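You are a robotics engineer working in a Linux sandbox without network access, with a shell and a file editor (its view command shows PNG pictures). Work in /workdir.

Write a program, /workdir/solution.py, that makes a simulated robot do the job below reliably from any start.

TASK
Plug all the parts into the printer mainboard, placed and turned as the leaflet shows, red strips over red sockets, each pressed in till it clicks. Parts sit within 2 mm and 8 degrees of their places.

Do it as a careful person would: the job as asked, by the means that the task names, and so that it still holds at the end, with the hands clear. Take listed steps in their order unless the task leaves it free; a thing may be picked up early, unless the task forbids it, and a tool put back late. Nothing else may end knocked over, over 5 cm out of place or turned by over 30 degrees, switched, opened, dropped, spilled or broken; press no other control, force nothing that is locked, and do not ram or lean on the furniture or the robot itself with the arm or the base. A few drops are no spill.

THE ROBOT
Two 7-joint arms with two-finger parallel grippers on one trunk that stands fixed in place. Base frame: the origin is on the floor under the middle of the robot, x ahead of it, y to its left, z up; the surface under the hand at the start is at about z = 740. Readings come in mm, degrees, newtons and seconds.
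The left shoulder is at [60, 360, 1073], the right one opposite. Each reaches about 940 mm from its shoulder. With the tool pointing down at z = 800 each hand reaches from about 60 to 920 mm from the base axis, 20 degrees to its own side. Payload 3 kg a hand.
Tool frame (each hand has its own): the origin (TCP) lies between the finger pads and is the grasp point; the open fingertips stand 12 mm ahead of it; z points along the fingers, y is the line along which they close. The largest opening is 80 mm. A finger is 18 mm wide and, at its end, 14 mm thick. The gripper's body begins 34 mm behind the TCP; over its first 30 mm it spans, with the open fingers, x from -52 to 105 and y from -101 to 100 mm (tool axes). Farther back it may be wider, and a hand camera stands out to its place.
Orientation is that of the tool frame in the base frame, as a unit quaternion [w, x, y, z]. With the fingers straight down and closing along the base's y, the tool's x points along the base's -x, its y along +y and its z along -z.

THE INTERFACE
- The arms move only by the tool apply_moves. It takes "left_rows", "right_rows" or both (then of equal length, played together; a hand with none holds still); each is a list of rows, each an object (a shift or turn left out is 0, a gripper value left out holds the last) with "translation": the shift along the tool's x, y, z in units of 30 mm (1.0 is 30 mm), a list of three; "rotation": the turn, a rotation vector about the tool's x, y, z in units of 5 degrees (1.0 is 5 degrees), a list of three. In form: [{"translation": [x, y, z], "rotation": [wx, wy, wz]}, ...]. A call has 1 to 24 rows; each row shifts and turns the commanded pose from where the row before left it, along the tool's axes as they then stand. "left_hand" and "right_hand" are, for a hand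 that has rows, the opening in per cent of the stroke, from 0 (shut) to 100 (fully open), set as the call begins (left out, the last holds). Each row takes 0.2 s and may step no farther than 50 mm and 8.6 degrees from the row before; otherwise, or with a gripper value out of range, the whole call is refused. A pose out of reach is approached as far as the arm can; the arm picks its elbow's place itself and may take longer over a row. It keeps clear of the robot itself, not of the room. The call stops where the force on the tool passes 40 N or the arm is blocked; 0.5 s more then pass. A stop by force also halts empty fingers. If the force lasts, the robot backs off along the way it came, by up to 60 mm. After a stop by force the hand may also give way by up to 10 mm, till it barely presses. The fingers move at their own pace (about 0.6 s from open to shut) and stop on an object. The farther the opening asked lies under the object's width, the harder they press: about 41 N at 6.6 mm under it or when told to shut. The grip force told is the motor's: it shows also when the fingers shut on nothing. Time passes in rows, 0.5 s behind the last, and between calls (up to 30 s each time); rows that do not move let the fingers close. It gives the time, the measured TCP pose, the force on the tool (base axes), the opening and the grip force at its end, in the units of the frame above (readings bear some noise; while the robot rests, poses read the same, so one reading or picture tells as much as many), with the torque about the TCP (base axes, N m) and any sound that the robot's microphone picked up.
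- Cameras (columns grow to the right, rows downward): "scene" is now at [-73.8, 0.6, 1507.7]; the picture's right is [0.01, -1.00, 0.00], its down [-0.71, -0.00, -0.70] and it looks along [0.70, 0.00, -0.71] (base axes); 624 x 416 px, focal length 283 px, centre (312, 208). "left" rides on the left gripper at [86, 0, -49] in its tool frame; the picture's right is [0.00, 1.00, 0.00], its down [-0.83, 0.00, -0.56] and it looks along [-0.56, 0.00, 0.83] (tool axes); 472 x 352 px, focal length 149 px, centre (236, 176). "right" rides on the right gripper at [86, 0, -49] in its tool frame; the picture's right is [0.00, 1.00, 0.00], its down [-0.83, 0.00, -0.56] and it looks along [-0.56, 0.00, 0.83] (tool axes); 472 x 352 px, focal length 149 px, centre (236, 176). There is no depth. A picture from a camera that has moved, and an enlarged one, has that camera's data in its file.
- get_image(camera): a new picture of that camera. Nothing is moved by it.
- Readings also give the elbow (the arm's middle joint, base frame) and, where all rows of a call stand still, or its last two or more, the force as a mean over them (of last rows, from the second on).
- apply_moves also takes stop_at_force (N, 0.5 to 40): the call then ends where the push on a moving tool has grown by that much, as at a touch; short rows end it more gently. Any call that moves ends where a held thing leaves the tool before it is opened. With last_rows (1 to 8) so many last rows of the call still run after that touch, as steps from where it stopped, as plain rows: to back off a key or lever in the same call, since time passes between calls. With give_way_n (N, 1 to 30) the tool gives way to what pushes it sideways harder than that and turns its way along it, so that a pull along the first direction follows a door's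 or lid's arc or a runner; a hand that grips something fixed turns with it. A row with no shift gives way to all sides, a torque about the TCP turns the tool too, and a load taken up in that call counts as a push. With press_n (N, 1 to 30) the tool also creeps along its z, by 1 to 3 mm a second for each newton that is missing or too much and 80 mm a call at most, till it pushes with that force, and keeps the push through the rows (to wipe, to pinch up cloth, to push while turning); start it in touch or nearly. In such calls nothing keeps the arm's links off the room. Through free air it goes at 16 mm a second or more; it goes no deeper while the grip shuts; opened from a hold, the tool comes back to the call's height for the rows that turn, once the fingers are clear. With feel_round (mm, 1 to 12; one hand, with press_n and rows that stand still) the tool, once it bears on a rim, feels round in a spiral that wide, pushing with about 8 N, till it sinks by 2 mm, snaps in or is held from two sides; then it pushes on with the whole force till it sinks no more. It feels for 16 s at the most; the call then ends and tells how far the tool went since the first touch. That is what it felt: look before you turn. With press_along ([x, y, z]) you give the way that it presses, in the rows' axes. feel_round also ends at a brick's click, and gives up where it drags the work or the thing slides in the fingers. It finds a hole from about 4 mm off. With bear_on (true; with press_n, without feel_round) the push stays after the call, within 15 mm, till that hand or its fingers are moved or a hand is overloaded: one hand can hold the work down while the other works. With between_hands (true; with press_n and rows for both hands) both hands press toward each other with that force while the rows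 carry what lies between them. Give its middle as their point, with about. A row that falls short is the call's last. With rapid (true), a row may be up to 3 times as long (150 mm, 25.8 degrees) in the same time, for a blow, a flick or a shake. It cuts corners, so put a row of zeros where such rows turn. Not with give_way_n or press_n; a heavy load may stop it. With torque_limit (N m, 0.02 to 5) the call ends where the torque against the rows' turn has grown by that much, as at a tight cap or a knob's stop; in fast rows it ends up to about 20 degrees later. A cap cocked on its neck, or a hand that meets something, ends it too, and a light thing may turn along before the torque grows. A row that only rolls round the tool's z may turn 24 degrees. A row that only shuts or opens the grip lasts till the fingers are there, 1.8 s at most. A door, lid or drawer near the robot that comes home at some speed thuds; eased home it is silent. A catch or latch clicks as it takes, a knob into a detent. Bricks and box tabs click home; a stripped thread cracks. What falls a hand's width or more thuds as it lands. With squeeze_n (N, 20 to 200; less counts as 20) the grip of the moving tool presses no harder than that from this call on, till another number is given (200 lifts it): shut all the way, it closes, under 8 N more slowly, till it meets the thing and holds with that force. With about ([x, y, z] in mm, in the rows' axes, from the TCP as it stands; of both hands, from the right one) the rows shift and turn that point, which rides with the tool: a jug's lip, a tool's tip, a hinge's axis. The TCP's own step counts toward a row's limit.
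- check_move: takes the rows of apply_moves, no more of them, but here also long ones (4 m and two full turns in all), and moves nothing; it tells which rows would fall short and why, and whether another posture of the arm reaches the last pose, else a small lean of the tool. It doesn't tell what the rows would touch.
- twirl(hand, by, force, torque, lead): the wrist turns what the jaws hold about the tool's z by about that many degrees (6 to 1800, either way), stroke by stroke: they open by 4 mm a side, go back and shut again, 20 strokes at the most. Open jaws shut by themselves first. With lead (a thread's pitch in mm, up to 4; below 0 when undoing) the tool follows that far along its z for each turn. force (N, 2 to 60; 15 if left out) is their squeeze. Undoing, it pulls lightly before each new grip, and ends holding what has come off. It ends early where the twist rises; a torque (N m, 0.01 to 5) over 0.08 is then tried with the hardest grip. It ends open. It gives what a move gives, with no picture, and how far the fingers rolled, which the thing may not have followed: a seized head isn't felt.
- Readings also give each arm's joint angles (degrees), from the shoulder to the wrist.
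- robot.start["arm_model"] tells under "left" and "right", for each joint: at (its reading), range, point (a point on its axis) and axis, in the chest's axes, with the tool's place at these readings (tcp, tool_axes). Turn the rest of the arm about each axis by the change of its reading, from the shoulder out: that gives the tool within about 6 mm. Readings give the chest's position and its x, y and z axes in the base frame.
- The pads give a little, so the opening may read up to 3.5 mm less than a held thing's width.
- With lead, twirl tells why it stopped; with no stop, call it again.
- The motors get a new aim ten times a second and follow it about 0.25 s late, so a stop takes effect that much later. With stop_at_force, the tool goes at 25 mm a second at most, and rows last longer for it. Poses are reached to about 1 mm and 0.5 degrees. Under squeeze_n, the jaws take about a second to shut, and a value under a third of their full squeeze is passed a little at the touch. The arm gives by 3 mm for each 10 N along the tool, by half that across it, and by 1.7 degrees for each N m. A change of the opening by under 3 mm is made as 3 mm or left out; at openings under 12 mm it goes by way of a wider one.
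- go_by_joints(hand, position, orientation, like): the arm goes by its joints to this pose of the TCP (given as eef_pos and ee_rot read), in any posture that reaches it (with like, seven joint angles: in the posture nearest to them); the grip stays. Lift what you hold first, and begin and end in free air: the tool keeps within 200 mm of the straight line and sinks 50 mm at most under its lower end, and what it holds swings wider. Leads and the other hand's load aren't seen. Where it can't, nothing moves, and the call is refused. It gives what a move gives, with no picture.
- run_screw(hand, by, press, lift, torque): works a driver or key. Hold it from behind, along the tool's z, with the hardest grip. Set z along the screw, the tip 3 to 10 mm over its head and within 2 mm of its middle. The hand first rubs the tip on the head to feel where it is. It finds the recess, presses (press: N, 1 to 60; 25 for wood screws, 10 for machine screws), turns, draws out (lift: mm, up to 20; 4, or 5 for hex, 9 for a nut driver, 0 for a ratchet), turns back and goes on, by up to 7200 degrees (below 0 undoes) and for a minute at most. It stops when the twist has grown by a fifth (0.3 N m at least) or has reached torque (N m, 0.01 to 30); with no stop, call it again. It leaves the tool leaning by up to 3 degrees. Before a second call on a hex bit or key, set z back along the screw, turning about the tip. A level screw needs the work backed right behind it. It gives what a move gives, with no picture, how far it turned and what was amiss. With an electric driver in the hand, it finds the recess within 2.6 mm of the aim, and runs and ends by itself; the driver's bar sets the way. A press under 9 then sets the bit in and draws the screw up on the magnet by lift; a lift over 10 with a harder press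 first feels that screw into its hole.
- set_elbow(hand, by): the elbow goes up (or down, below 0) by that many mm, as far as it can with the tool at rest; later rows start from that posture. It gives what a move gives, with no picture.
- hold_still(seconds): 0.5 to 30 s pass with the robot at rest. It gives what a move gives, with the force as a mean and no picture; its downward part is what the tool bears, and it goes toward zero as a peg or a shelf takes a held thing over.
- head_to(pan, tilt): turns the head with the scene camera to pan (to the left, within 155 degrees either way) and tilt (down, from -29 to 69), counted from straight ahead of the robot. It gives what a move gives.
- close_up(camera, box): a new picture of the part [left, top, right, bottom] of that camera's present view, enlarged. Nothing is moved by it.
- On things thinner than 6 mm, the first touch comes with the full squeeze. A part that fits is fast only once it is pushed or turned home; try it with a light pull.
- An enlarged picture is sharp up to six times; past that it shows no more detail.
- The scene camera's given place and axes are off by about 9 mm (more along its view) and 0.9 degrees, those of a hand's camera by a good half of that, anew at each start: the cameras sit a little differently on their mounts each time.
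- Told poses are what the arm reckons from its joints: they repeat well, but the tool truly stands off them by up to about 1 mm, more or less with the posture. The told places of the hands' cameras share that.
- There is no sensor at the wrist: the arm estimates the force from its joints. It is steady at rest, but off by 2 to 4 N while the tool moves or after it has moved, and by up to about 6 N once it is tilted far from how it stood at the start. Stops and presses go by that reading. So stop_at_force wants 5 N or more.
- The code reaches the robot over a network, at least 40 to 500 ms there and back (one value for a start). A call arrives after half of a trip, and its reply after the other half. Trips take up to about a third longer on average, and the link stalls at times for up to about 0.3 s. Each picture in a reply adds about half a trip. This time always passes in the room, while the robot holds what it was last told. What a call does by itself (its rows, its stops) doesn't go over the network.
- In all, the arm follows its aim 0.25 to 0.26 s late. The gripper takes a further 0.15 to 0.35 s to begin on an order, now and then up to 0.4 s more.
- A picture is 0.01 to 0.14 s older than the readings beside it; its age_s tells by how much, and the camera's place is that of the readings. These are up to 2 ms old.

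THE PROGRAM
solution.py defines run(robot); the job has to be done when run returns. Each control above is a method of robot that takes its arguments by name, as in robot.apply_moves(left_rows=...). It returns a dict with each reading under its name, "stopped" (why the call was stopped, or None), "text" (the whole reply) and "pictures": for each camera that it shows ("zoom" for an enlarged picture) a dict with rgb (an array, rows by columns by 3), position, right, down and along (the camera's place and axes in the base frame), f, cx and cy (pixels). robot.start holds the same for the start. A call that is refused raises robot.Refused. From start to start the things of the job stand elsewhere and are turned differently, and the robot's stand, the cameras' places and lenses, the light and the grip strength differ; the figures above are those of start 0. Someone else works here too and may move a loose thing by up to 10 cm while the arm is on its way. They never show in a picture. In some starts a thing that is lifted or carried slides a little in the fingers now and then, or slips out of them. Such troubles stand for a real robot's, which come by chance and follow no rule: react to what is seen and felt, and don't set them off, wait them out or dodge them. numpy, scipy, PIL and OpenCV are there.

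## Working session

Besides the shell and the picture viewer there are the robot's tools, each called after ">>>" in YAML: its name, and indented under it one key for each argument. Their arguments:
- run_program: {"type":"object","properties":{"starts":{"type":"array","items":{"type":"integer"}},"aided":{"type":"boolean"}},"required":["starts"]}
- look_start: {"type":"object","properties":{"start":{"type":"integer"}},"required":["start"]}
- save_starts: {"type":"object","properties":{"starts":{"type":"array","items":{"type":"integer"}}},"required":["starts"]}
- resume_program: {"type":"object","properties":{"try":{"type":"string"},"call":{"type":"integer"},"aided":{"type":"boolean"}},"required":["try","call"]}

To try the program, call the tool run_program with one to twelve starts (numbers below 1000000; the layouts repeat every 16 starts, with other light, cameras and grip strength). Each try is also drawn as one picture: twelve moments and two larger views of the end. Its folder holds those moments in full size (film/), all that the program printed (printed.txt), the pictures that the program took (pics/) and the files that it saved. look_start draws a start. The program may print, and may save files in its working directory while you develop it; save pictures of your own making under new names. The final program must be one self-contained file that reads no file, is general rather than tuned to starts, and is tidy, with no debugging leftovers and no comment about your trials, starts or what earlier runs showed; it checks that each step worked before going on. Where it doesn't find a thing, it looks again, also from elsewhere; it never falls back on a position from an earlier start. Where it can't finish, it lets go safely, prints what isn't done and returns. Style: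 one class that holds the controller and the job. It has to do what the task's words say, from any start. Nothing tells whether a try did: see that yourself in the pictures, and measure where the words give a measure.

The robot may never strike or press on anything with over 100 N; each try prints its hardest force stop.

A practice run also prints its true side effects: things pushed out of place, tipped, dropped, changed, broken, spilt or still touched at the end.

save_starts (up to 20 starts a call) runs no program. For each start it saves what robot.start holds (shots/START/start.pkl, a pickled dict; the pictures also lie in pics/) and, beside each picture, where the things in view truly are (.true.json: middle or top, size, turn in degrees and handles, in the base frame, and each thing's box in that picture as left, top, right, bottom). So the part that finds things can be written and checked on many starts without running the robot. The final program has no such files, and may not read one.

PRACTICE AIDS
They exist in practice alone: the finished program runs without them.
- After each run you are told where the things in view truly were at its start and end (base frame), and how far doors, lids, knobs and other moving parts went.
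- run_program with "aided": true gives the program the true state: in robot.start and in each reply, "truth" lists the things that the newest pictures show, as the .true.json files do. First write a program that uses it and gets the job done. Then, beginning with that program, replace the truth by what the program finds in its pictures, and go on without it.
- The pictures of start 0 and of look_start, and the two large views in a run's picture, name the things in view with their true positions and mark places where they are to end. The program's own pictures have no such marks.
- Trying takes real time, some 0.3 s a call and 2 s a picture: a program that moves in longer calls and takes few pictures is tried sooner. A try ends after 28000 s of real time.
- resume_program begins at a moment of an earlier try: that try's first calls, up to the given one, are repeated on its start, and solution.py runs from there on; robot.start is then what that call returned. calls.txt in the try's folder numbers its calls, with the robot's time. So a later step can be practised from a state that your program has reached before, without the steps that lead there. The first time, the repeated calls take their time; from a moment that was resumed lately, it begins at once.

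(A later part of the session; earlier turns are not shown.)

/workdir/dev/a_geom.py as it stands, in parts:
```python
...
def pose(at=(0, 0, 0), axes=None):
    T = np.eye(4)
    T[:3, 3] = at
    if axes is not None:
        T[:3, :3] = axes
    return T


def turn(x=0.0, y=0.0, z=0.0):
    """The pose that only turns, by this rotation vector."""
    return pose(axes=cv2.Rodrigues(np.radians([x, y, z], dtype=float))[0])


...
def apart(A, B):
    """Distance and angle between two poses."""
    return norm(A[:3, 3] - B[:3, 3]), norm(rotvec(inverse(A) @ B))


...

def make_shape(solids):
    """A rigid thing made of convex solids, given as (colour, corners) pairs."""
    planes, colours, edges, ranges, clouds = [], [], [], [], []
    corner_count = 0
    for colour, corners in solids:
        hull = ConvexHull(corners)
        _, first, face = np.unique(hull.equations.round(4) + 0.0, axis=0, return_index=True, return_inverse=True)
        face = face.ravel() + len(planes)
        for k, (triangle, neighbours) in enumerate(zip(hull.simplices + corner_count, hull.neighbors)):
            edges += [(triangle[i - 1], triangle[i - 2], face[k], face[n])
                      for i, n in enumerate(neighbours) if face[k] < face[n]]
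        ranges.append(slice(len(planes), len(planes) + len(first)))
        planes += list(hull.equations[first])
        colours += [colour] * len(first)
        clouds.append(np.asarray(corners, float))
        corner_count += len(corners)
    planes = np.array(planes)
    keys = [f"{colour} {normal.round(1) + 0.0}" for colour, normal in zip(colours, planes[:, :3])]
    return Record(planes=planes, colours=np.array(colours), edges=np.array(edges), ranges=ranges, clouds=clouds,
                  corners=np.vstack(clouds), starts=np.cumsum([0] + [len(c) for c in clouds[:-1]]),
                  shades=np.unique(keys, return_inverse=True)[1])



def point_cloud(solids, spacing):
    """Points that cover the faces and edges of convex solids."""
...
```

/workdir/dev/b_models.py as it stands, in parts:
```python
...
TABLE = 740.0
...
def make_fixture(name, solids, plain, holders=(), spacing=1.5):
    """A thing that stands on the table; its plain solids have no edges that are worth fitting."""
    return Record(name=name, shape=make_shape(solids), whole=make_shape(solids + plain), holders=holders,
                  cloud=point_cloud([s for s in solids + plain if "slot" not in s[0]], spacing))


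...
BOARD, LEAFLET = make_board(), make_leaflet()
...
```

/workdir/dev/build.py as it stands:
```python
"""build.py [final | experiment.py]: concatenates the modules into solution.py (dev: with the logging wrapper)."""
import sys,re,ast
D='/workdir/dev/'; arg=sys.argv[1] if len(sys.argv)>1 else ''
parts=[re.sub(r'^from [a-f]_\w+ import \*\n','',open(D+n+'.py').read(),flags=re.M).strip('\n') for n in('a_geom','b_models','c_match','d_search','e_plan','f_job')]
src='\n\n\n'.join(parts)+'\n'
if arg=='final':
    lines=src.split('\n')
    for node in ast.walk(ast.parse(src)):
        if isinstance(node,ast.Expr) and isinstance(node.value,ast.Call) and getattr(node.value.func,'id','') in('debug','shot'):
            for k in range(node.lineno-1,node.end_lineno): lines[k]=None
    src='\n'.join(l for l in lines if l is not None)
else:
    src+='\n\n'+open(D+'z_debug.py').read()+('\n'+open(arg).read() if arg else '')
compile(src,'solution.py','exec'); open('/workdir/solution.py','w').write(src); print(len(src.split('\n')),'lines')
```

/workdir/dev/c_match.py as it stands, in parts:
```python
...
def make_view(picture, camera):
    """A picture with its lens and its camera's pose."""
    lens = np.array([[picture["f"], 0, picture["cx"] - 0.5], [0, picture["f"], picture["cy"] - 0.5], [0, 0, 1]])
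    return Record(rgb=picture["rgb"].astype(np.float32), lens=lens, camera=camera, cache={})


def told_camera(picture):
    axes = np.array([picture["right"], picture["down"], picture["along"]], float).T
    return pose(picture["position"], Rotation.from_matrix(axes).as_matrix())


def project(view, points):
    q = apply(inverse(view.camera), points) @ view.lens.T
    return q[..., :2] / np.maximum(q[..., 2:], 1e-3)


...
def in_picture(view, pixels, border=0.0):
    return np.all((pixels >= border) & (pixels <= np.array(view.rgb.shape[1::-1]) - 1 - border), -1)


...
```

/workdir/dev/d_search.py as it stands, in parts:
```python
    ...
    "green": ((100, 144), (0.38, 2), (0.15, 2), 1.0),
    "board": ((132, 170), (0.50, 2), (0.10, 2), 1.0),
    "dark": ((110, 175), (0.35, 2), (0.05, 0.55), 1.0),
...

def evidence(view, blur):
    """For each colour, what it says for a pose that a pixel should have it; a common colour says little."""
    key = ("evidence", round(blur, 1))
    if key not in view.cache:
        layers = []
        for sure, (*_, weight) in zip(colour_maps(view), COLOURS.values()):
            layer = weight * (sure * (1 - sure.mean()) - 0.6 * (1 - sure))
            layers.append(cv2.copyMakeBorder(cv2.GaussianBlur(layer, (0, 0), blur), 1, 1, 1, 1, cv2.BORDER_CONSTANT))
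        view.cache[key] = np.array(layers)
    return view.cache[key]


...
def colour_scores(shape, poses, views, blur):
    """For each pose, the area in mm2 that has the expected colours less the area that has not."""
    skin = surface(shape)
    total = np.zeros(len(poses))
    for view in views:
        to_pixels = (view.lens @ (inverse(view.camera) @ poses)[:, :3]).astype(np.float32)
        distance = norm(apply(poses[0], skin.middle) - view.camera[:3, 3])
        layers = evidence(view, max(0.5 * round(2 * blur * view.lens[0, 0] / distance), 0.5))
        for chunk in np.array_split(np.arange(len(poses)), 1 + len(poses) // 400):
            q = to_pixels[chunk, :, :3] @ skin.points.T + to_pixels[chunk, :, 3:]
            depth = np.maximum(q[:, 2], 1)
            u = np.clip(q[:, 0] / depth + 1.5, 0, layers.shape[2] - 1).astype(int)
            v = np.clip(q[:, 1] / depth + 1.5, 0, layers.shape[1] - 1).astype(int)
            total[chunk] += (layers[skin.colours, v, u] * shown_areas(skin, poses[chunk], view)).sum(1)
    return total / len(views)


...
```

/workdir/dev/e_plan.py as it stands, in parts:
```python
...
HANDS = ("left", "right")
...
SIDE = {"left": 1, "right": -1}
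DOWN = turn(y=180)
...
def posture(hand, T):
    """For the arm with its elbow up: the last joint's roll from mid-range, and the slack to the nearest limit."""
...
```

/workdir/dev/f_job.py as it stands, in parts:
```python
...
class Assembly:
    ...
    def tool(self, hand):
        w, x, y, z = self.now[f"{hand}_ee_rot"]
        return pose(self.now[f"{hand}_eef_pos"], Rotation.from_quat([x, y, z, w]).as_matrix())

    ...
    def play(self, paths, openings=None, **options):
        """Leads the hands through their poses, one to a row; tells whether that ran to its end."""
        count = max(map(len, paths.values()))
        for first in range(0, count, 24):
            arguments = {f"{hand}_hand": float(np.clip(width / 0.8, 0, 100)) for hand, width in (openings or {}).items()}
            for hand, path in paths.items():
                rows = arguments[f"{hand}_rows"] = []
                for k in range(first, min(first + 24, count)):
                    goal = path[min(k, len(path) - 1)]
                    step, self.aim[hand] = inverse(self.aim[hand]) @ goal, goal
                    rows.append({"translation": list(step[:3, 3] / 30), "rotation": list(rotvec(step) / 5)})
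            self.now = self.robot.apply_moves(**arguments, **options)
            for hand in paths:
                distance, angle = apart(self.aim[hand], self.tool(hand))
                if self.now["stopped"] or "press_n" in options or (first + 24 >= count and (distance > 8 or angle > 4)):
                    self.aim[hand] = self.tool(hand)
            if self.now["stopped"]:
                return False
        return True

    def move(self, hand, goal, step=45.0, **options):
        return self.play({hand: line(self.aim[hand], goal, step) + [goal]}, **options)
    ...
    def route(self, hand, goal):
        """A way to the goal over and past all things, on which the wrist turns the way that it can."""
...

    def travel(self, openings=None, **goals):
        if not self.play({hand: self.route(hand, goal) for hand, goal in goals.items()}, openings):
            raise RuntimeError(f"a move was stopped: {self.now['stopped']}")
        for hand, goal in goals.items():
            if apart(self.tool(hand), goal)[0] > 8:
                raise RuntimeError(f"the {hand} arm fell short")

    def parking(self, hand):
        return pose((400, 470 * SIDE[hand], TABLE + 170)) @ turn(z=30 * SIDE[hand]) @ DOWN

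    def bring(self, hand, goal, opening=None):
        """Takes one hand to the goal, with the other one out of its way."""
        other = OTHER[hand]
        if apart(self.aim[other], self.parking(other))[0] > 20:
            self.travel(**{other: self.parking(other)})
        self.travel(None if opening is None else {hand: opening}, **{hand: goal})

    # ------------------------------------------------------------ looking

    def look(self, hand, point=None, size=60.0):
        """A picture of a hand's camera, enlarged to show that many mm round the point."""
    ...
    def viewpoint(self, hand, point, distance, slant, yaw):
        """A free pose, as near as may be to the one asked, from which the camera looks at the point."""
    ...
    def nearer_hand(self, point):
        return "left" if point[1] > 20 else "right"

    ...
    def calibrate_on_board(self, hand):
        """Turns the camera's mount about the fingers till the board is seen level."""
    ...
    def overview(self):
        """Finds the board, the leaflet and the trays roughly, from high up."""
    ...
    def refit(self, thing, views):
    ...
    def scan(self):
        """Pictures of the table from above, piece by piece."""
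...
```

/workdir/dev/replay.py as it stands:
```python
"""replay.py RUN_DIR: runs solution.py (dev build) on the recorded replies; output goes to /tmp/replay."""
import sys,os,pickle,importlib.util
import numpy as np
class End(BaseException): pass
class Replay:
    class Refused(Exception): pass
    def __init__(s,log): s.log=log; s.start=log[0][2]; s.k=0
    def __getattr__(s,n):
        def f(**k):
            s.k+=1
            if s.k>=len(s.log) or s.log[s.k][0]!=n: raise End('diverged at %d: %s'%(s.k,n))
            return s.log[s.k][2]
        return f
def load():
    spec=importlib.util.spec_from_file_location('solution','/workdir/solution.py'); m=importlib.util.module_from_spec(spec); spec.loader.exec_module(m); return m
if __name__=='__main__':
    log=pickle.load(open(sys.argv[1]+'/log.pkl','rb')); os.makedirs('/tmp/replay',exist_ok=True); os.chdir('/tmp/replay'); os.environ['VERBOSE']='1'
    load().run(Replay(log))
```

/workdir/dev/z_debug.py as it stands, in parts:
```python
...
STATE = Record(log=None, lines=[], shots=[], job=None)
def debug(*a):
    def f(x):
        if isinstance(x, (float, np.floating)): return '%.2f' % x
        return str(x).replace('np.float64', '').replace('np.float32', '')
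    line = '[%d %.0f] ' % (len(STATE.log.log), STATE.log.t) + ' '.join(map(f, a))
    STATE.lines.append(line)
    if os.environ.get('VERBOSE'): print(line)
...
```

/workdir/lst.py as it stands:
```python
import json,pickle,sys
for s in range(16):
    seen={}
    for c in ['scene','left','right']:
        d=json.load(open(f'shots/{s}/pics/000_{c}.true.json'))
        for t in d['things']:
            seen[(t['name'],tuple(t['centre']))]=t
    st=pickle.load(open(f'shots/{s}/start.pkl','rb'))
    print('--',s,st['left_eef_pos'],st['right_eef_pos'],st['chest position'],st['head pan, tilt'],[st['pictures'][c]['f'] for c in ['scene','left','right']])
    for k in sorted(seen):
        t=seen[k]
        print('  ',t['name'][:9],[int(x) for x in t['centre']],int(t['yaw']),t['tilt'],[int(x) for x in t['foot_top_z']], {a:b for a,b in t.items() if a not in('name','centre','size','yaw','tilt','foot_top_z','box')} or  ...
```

```bash
cd /workdir/dev && python3 - <<'E'
from tools import *
from e_plan import *
import pickle,json
for s in range(16):
    st=pickle.load(open('../shots/%d/start.pkl'%s,'rb'))
    for h in HANDS:
        p=st['pictures'][h]; v=make_view(p,told_camera(p))
        tr=json.load(open('../shots/%d/pics/000_%s.true.json'%(s,h)))['things']
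        def med(c,r):
            g=np.stack(np.meshgrid(np.arange(-r[0],r[0],3.),np.arange(-r[1],r[1],3.)),-1).reshape(-1,2)+c[:2]
            px=project(v,np.c_[g,np.full(len(g),c[2])]); px=px[in_picture(v,px)].round().astype(int)
            return np.median(v.rgb[px[:,1],px[:,0]],0)
        try: b=[t for t in tr if t['name']=='printer mainboard'][0]; t=[t for t in tr if t['name']==('fuse tray' if h=='left' else 'driver tray')][0]
        except: continue
        w=med(np.array([500,100*SIDE[h],740]),(130,300)); B=med(np.array(b['centre']),(50,80)); T=med(np.array(t['centre']),(70,90))
        g=np.array([1.2,1,.66])*w[1]/w
        hsv=lambda c:cv2.cvtColor((c/255).astype('f4')[None,None],cv2.COLOR_RGB2HSV)[0,0]
        print(s,h[0],w,w/w[1],'tray',T/T[1],T*g/T[1],'board',hsv(B),hsv(B*g))
E
```

```text
0 l [187. 155. 108.] [1.21 1.   0.7 ] tray [1.   1.   0.99] [0.99 1.   0.94] board [132.     0.54   0.25] [128.89   0.54   0.25]
0 r [230. 178. 121.] [1.29 1.   0.68] tray [1.06 1.   0.96] [0.98 1.   0.93] board [95.17  0.28  0.4 ] [104.46   0.31   0.4 ]
1 l [180. 161. 113.] [1.12 1.   0.7 ] tray [0.98 1.   0.98] [1.05 1.   0.92] board [138.11   0.62   0.34] [132.64   0.59   0.34]
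1 r [188. 164. 113.] [1.15 1.   0.69] tray [0.99 1.   0.97] [1.03 1.   0.93] board [139.66   0.67   0.34] [136.63   0.66   0.34]
2 l [177. 139.  91.] [1.27 1.   0.65] tray [1.06 1.   0.94] [1.   1.   0.94] board [105.88   0.45   0.3 ] [111.48   0.44   0.3 ]
2 r [163. 146. 102.] [1.12 1.   0.7 ] tray [1.   1.   0.97] [1.07 1.   0.91] board [138.11   0.68   0.31] [133.92   0.66   0.31]
3 l [166. 156. 122.] [1.06 1.   0.78] tray [0.95 1.   1.07] [1.07 1.   0.9 ] board [134.59   0.42   0.35] [108.55   0.42   0.35]
3 r [207. 176. 127.] [1.18 1.   0.72] tray [0.98 1.   1.01] [1.   1.   0.92] board [133.75   0.5    0.38] [126.37   0.49   0.38]
4 l [200. 170. 120.] [1.18 1.   0.71] tray [0.96 1.   0.99] [0.98 1.   0.93] board [130.91   0.5    0.35] [125.2    0.49   0.35]
4 r [172. 149. 109.] [1.15 1.   0.73] tray [0.95 1.   1.  ] [0.99 1.   0.9 ] board [142.5    0.65   0.34] [136.23   0.64   0.34]
5 l [239. 197. 137.] [1.21 1.   0.7 ] tray [1.02 1.   0.98] [1.   1.   0.93] board [137.14   0.58   0.38] [134.44   0.59   0.38]
5 r [186. 150. 102.] [1.24 1.   0.68] tray [1.01 1.   0.99] [0.98 1.   0.96] board [102.     0.33   0.36] [103.89   0.35   0.36]
6 l [181. 153. 105.] [1.18 1.   0.69] tray [0.97 1.   0.99] [0.98 1.   0.95] board [132.31   0.53   0.29] [129.2    0.53   0.29]
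6 r [181. 149. 101.] [1.21 1.   0.68] tray [0.98 1.   0.98] [0.97 1.   0.95] board [131.05   0.48   0.31] [129.72   0.49   0.31]
7 l [177. 151. 111.] [1.17 1.   0.74] tray [0.97 1.   1.02] [1.   1.   0.92] board [126.86   0.41   0.33] [115.56   0.43   0.33]
7 r [168. 146. 110.] [1.15 1.   0.75] tray [0.95 1.   1.02] [0.99 1.   0.9 ] board [140.84   0.62   0.3 ] [132.37   0.6    0.3 ]
8 l [138. 115.  77.] [1.2  1.   0.67] tray [0.99 1.   0.95] [0.99 1.   0.94] board [135.48   0.67   0.18] [134.85   0.67   0.18]
8 r [145. 125.  84.] [1.16 1.   0.67] tray [0.95 1.   0.98] [0.98 1.   0.96] board [127.74   0.49   0.25] [124.52   0.47   0.25]
9 l [203. 173. 125.] [1.17 1.   0.72] tray [0.97 1.   1.01] [0.99 1.   0.92] board [133.04   0.51   0.35] [125.77   0.5    0.35]
9 r [200. 167. 122.] [1.2  1.   0.73] tray [0.99 1.   0.99] [0.99 1.   0.9 ] board [140.38   0.62   0.33] [134.86   0.62   0.33]
10 l [219. 182. 129.] [1.2  1.   0.71] tray [1. 1. 1.] [1.   1.   0.93] board [130.54   0.45   0.32] [124.98   0.45   0.32]
10 r [213. 171. 118.] [1.25 1.   0.69] tray [1.03 1.   1.  ] [0.99 1.   0.96] board [115.2    0.23   0.42] [114.75   0.26   0.42]
11 l [183. 150. 101.] [1.22 1.   0.67] tray [1.   1.   0.97] [0.98 1.   0.95] board [130.5    0.54   0.29] [129.98   0.55   0.29]
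11 r [184. 143.  97.] [1.29 1.   0.68] tray [1.06 1.   0.98] [0.99 1.   0.95] board [136.96   0.58   0.31] [137.4    0.61   0.31]
12 l [183. 158. 117.] [1.16 1.   0.74] tray [0.96 1.   1.04] [1.   1.   0.92] board [136.47   0.54   0.37] [127.59   0.53   0.37]
12 r [187. 159. 119.] [1.18 1.   0.75] tray [0.96 1.   1.03] [0.98 1.   0.91] board [144.92   0.68   0.38] [138.19   0.67   0.38]
13 l [157. 136. 106.] [1.15 1.   0.78] tray [0.99 1.   1.05] [1.02 1.   0.89] board [135.     0.29   0.33] [106.17   0.33   0.33]
13 r [163. 133.  97.] [1.23 1.   0.73] tray [1.01 1.   1.02] [0.99 1.   0.93] board [139.26   0.66   0.24] [134.96   0.67   0.24]
14 l [165. 147. 107.] [1.12 1.   0.73] tray [0.98 1.   1.02] [1.05 1.   0.93] board [131.05   0.44   0.34] [117.34   0.42   0.34]
14 r [174. 154. 115.] [1.13 1.   0.75] tray [0.98 1.   1.04] [1.04 1.   0.92] board [144.91   0.67   0.31] [137.29   0.65   0.31]
15 l [152. 143. 108.] [1.06 1.   0.76] tray [0.99 1.   1.01] [1.12 1.   0.88] board [137.56   0.57   0.28] [124.18   0.51   0.28]
```

```bash
cd /workdir && cut -c1-130 runs/010_start1/debug.txt | sed -n '150,163p;172,190p'; cut -c1-130 runs/010_start12/debug.txt | sed -n '9,24p;35,50p'
```

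```text
[302 408] 0 [ 0.04 -0.43  7.43] [ 0.06 -0.37  0.09] [-1.0, -0.8, 1.2] None [] []
[303 409] 1 [ 0.03 -0.13  6.83] [ 0.06 -0.37  0.09] [-0.7, -0.7, 1.5] None [] []
[304 410] 2 [ 0.13 -0.13  6.43] [ 0.06 -0.37  0.09] [-1.1, -0.8, 2.7] None [] []
[305 411] 3 [ 0.03 -0.33  6.13] [ 0.06 -0.37  0.09] [-1.2, -0.7, 3.6] None [] []
[306 412] 4 [ 0.23 -0.23  5.53] [ 0.06 -0.37  0.09] [-2.1, -0.1, 5.6] None [] []
[307 414] 5 [ 0.23 -0.23  5.03] [ 0.06 -0.37  0.09] [-2.8, 0.2, 7.3] None [] []
[308 415] 6 [ 0.19 -0.23  5.03] [ 0.05 -0.21  0.09] [-3.3, 0.6, 8.7] None [] []
[309 416] 7 [ 0.29 -0.33  4.63] [ 0.05 -0.21  0.09] [-3.9, 0.8, 10.2] None [] []
[310 417] 8 [ 0.33 -0.23  4.43] [ 0.06 -0.37  0.09] [-4.8, 1.4, 12.8] None [] []
[311 418] 9 [ 0.33 -0.19  4.43] [ 0.22 -0.37  0.09] [-5.8, 2.2, 15.8] None [] []
[312 419] 10 [ 0.32 -0.09  4.43] [ 0.22 -0.37  0.09] [-5.7, 2.2, 15.4] None [] []
[313 420] 11 [0.08 0.06 2.33] [ 0.05 -0.21  0.09] [-5.6, 1.6, 14.3] None [] []
[314 421] 12 [ 0.38 -0.13 -0.57] [ 0.05 -0.21  0.09] [-4.0, 1.0, 10.9] None ['heard: snap'] []
[315 421] in hand left blue fuse 0.58 17.87 4.40 [-2.24 -0.5   1.31] [-1.02  0.72 -0.97]
[340 452] board 0.62 [-0.35  0.33  0.15] [-0.08  0.02 -0.12]
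[345 458] 0 [ 1.01  0.32 14.05] [-0.07  0.14 -0.04] [-0.5, -0.3, 0.8] None [] []
[346 459] 1 [ 0.92  0.02 13.25] [-0.07  0.14 -0.04] [-0.9, 0.6, 3.9] None [] []
[347 460] 2 [ 0.52 -0.3  11.25] [-0.07  0.14 -0.04] [-0.9, -0.2, 1.6] None [] []
[348 462] 3 [ 0.52 -0.3  10.75] [-0.07  0.14 -0.04] [-0.7, -0.1, 2.5] None [] []
[349 463] 4 [ 0.82 -0.19 10.15] [-0.07  0.14 -0.04] [-0.9, 0.0, 3.1] None [] []
[350 464] 5 [ 0.59 -0.12  8.75] [-0.16  0.22  0.05] [-0.7, -0.2, 2.7] None [] []
[351 465] 6 [ 0.59 -0.12  8.65] [-0.16  0.22 -0.04] [-1.0, -0.1, 3.6] None [] []
[352 466] 7 [ 0.59 -0.22  7.95] [-0.16  0.22  0.05] [-1.5, 0.4, 4.2] None [] []
[353 467] 8 [ 0.52 -0.2   7.85] [-0.07  0.14 -0.04] [-1.9, 0.7, 5.2] None [] []
[354 468] 9 [0.61 0.1  7.25] [-0.07  0.14 -0.04] [-2.4, 1.2, 7.3] None [] []
[355 470] 10 [ 0.51 -0.2   6.45] [-0.07  0.14 -0.04] [-3.2, 1.2, 8.6] None [] []
[356 471] 11 [ 0.51 -0.    6.35] [-0.07  0.14 -0.04] [-3.5, 1.5, 9.6] None [] []
[357 472] 12 [0.5  0.2  5.65] [-0.07  0.14 -0.04] [-4.1, 1.8, 10.6] None [] []
[358 473] 13 [0.5  0.2  4.65] [-0.07  0.14 -0.04] [-4.3, 2.0, 10.2] None [] []
[359 474] 14 [0.49 0.39 3.05] [-0.07  0.14 -0.04] [-4.2, 1.7, 9.3] None ['heard: snap'] []
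[360 474] in hand left memory card 0.55 42.04 1.50 [-0.27 -0.38 -0.13] [-1.52  0.49 -0.5 ]
[365 480] again memory card 0.67 23.58 [0.57 0.01 0.48] [0.43 0.16 0.36]
[25 36] 0 [0.03 0.23 6.56] [-0.    0.15 -0.05] [-0.1, -0.1, -0.2] None [] []
[26 37] 1 [-0.37  0.23  5.76] [-0.    0.15 -0.05] [-0.4, 0.3, -0.7] None [] []
[27 38] 2 [-0.04  0.2   4.86] [-0.09  0.07 -0.04] [-0.6, -0.5, -0.8] None [] []
[28 39] 3 [0.01 0.25 4.86] [ 0.08 -0.09 -0.04] [-0.2, -2.5, 0.6] None [] []
[29 40] 4 [0.11 0.15 4.56] [ 0.08 -0.09 -0.04] [-0.7, -2.7, 1.9] None [] []
[30 42] 5 [-0.86 -0.19  1.36] [-0.    0.15 -0.05] [-0.8, -1.0, -0.6] None [] []
[31 43] 6 [-0.66 -0.09  0.86] [-0.    0.15 -0.05] [-1.2, -0.9, 0.3] None [] []
[32 44] 7 [-0.74  0.04  0.76] [ 0.08  0.07 -0.05] [-1.1, -0.7, 2.8] None [] []
[33 45] 8 [-0.64  0.24  0.76] [ 0.08  0.07 -0.05] [-1.5, -0.3, 4.9] None [] []
[34 46] 9 [-0.64  0.24  0.66] [ 0.08  0.07 -0.05] [-3.0, 0.2, 7.0] None [] []
[35 48] 10 [-0.64  0.23  0.66] [0.08 0.07 0.12] [-4.0, 1.0, 9.3] None [] []
[36 49] 11 [-0.64  0.23  0.66] [0.08 0.07 0.12] [-4.8, 1.3, 11.7] None [] []
[37 50] 12 [-0.64  0.23  0.56] [0.08 0.07 0.12] [-5.8, 1.9, 13.6] None [] []
[38 51] 13 [-0.64  0.23  0.56] [0.08 0.07 0.12] [-6.4, 2.3, 15.6] None [] []
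[39 52] 14 [-0.64  0.23  0.56] [0.08 0.07 0.12] [-6.5, 2.2, 15.6] None [] []
[40 53] 15 [-0.54  0.03 -0.54] [ 0.08  0.07 -0.05] [-7.1, 1.9, 16.0] None ['heard: snap'] []
[73 103] 0 [-0.37  0.66  6.48] [-0.37  0.02  0.27] [-0.7, 0.3, 0.3] None [] []
[74 104] 1 [-0.58  0.75  5.68] [-0.37  0.02  0.27] [-0.1, 1.0, 0.2] None [] []
[75 105] 2 [-0.69  0.95  4.58] [-0.37  0.02  0.27] [-0.1, 0.2, 0.4] None [] []
[76 106] 3 [-0.98  0.54  3.88] [-0.37  0.02  0.27] [-0.8, 1.7, 0.7] None [] []
[77 107] 4 [-0.69  0.55  2.68] [-0.37  0.02  0.27] [-1.5, 2.2, 0.4] None [] []
[78 109] 5 [-0.19  0.61  2.08] [-0.53  0.02  0.26] [-0.9, 3.3, -0.6] None [] []
[79 110] 6 [-0.1   0.76  0.87] [-0.37  0.02  0.27] [0.1, 0.0, 0.4] None [] []
[80 111] 7 [-0.2   0.75  0.47] [-0.37  0.02  0.27] [0.3, 0.0, 1.9] None [] []
[81 112] 8 [-0.3   0.85  0.47] [-0.37  0.02  0.18] [-0.5, -0.8, 4.5] None [] []
[82 113] 9 [-0.5   0.85  0.38] [-0.37  0.02  0.18] [-1.3, -1.4, 6.2] None [] []
[83 115] 10 [-0.5   0.85  0.38] [-0.37  0.02  0.18] [-2.4, -2.5, 8.2] None [] []
[84 116] 11 [-0.5   0.85  0.38] [-0.37  0.02  0.18] [-3.0, -3.0, 10.0] None [] []
[85 117] 12 [-0.6   0.85  0.38] [-0.37  0.02  0.18] [-3.7, -3.5, 11.5] None [] []
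[86 118] 13 [-0.6   0.85  0.38] [-0.37  0.02  0.18] [-4.9, -4.3, 13.6] None [] []
[87 119] 14 [-0.6   1.05  0.28] [-0.37  0.02  0.18] [-5.5, -4.9, 15.2] None [] []
[88 120] 15 [-0.48  1.02 -0.73] [-0.12  0.27  0.19] [-10.3, -9.5, 28.2] None ['heard: snap'] []
```

View /workdir/runs/010_start1/shots1.png

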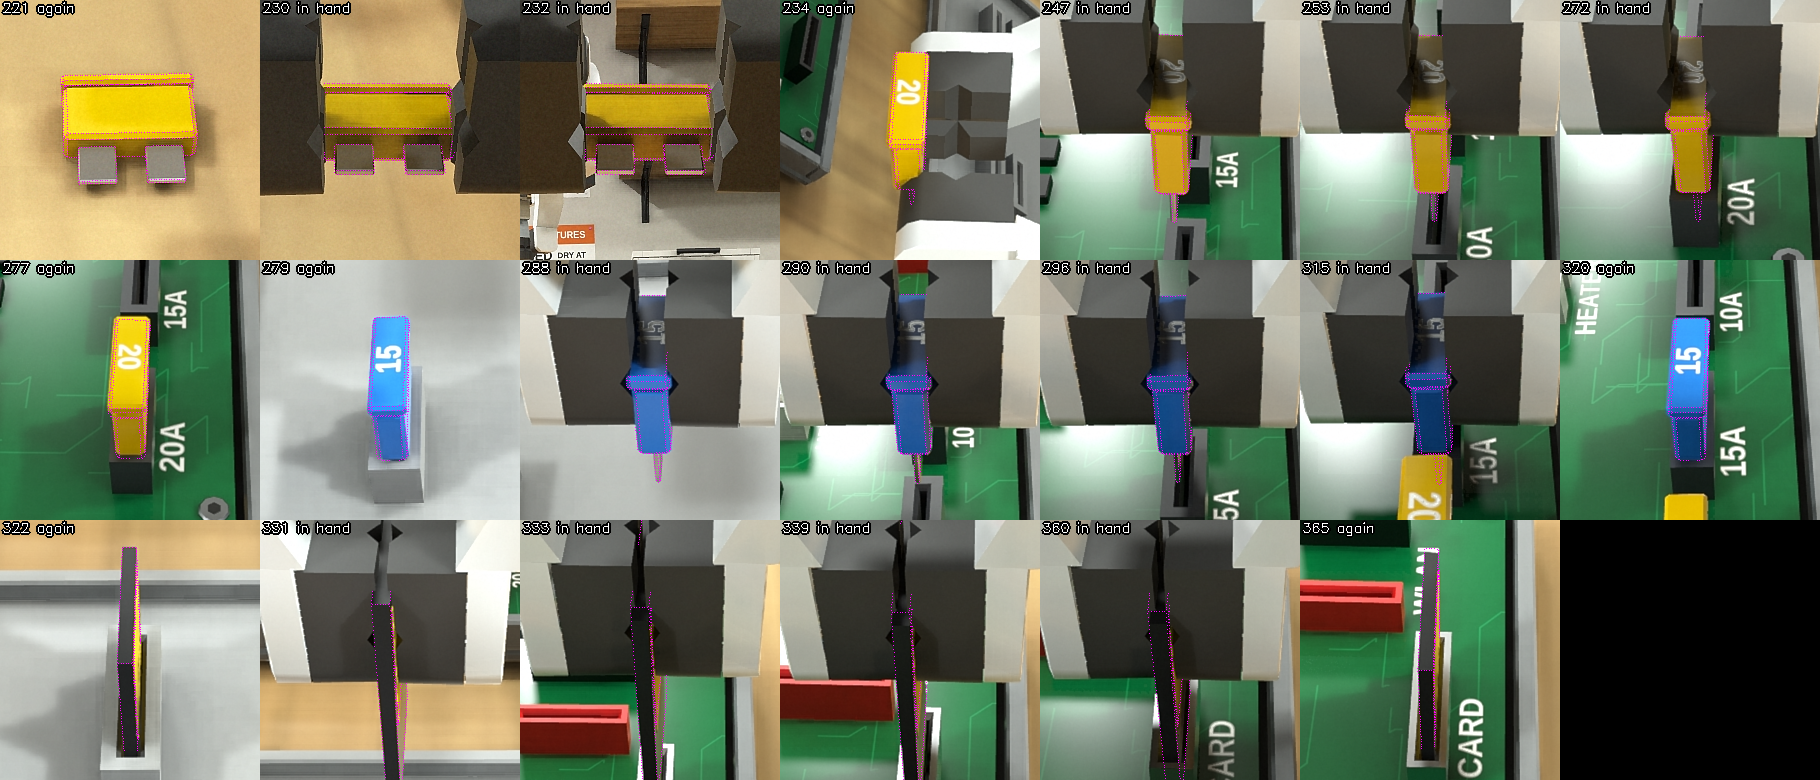

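```bash
cd /workdir/dev && python3 - <<'E'
import re
s=open('d_search.py').read()
s=s.replace('"board": ((132, 170), (0.50, 2), (0.10, 2), 1.0),','"board": ((95, 175), (0.25, 2), (0.08, 2), 1.0),')
open('d_search.py','w').write(s)
s=open('f_job.py').read()
old=s[s.index("            for hand in paths:\n                distance, angle"):s.index("        return True\n\n    def move")]
s=s.replace(old,'''            if self.now["stopped"]:
                self.aim.update({hand: self.tool(hand) for hand in paths})
                return False
''')
old=s[s.index("    def travel("):s.index("    def bring(")]
s=s.replace(old,'''    def travel(self, openings=None, **goals):
        """Takes hands through free air to their goals."""
        for _ in range(3):
            if not self.play({hand: self.route(hand, goal) for hand, goal in goals.items()}, openings):
                raise RuntimeError(f"a move was stopped: {self.now['stopped']}")
            if any(apart(self.tool(hand), goal)[0] > 3 for hand, goal in goals.items()):
                self.play({hand: [goal] * 2 for hand, goal in goals.items()})
            goals = {hand: goal for hand, goal in goals.items() if np.any(np.array(apart(self.tool(hand), goal)) > [3, 2])}
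            if not goals:
                return
            debug("short", [(hand, apart(self.tool(hand), goal)) for hand, goal in goals.items()], self.now["text"].split("head pan")[1][25:300])
            self.aim.update({hand: self.tool(hand) for hand in goals})
        raise RuntimeError("an arm can't reach its goal")

    def parking(self, hand):
        return pose((540, 520 * SIDE[hand], TABLE + 170)) @ turn(z=30 * SIDE[hand]) @ DOWN

''')
open('f_job.py','w').write(s)
E
cat > /tmp/exp.py <<'E'
def experiment(self):
    self.overview()
    for hand in HANDS: self.calibrate_on_board(hand)
    D=dict(scan=self.scan(),parts=[])
    for thing in self.fixtures.values():
        if thing.kind is not BOARD: self.refit(thing,D['scan'])
    truth={}
    for n,k,o in STATE.log.log:
        t=o.get('truth') or []
        for e in (t if isinstance(t,list) else [x for v in t.values() for x in (v['things'] if isinstance(v,dict) else v)]):
            truth[(e['name'],)+tuple(np.round(np.array(e['centre'])/4))]=e
    D['truth']=list(truth.values()); rnd=np.random.default_rng(0)
    try:
      for e in sorted(D['truth'],key=lambda e:-e['centre'][1]):
        if e['size'][0]>100: continue
        point=np.array(e['centre'])+rnd.normal(size=3)*[3,3,1]; hand=self.nearer_hand(point); views=[]
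        try:
          for yaw in (-35, 35) if posture(hand, self.aim[hand])[0] + 45 * SIDE[hand] > 0 else (35, -35):
            self.bring(hand, self.viewpoint(hand, point, 135, 34, yaw), 80)
            views.append(self.look(hand, point, 66.0))
        except RuntimeError as x: debug('fail',e['name'],point,x)
        D['parts'].append(dict(truth=e,hand=hand,views=views))
    finally:
      pack=lambda v:dict(rgb=v.rgb.astype('u1'),lens=v.lens,camera=v.camera,tool=v.tool)
      D['scan']=[pack(v) for v in D['scan']]
      for p in D['parts']: p['views']=[pack(v) for v in p['views']]
      D['fixtures']=[(n,t.pose) for n,t in self.fixtures.items()]
      pickle.dump(D,open('data.pkl','wb')); print(len(D['parts']))
E
cd .. && python3 dev/build.py /tmp/exp.py && for r in 0 5; do python3 dev/replay.py runs/009_start$r 2>&1 | grep rough; done; df -h /workdir | tail -1; du -sh runs
```

```text
1365 lines
[7 5] rough mainboard [683.23  36.19 740.  ] -88.46
[7 5] rough leaflet [844.07  71.43 740.  ] -86.58
[7 5] rough driver tray [ 677.27 -193.29  740.  ] -89.53
[7 5] rough fuse tray [661.59 271.03 740.  ] -93.18
[7 4] rough mainboard [ 328.67 -370.7   740.  ] -131.23
[7 4] rough leaflet [ 271.38 -695.57  740.  ] -131.23
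[7 4] rough driver tray [  49.14 -671.92  740.  ] -131.23
[7 4] rough fuse tray [ 362.87 -312.36  740.  ] -90.24
/dev/vda        252G  3.9G   78G   5% /
375M	runs
```

```bash
cd /workdir/dev && python3 - <<'E'
s=open('d_search.py').read()
s=s.replace('''def evidence(view, blur):''','''def evidence(view, blur, doubt):''').replace('key = ("evidence", round(blur, 1))','key = ("evidence", blur, doubt)').replace("- 0.6 * (1 - sure))","- doubt * (1 - sure))")
s=s.replace("distance), 0.5))\n","distance), 0.5), shape.doubt)\n")
open('d_search.py','w').write(s)
s=open('a_geom.py').read()
s=s.replace('''def make_shape(solids):
    """A rigid thing made of convex solids, given as (colour, corners) pairs."""''','''def make_shape(solids, doubt=0.6):
    """A rigid thing made of convex solids, given as (colour, corners) pairs.

    doubt is how much it counts against a pose where a picture doesn't show those colours.
    """''').replace("return_inverse=True)[1])\n\n\n\n","return_inverse=True)[1], doubt=doubt)\n\n\n")
open('a_geom.py','w').write(s)
s=open('b_models.py').read()
s=s.replace("whole=make_shape(solids + plain)","whole=make_shape(solids + plain, 0.1)")
open('b_models.py','w').write(s)
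E
cd .. && python3 dev/build.py /tmp/exp.py && for r in 0 5 1 12; do python3 dev/replay.py runs/009_start$r 2>&1 | grep rough; done; python3 lst.py | grep -i -E "^(start )?5|tray|mainboard|leaflet" | sed -n '1,1p' | cut -c1-300
```

```text
1367 lines
[7 5] rough mainboard [682.88  36.02 740.  ] -88.32
[7 5] rough leaflet [844.27  70.8  740.  ] -86.22
[7 5] rough driver tray [ 678.11 -193.43  740.  ] -89.79
[7 5] rough fuse tray [661.37 271.03 740.  ] -93.38
[7 4] rough mainboard [720.02  14.85 740.  ] -99.37
[7 4] rough leaflet [953.6 -15.7 740. ] -83.36
[7 4] rough driver tray [ 779.36 -243.14  740.  ] -88.99
[7 4] rough fuse tray [780.44 241.51 740.  ] -89.58
[7 5] rough mainboard [598.33  51.28 740.  ] -92.38
[7 5] rough leaflet [790.52  56.02 740.  ] -83.03
[7 5] rough driver tray [ 625.61 -190.49  740.  ] -87.56
[7 5] rough fuse tray [626.53 286.16 740.  ] -88.94
[7 6] rough mainboard [618.23 163.39 740.  ] -90.88
[7 6] rough leaflet [811.38 177.02 740.  ] -99.67
[7 6] rough driver tray [666.82 -90.87 740.  ] -99.04
[7 6] rough fuse tray [672.99 391.75 740.  ] -86.58
   fuse tray [662, 272, 748] -92 0 [740, 756]  
```

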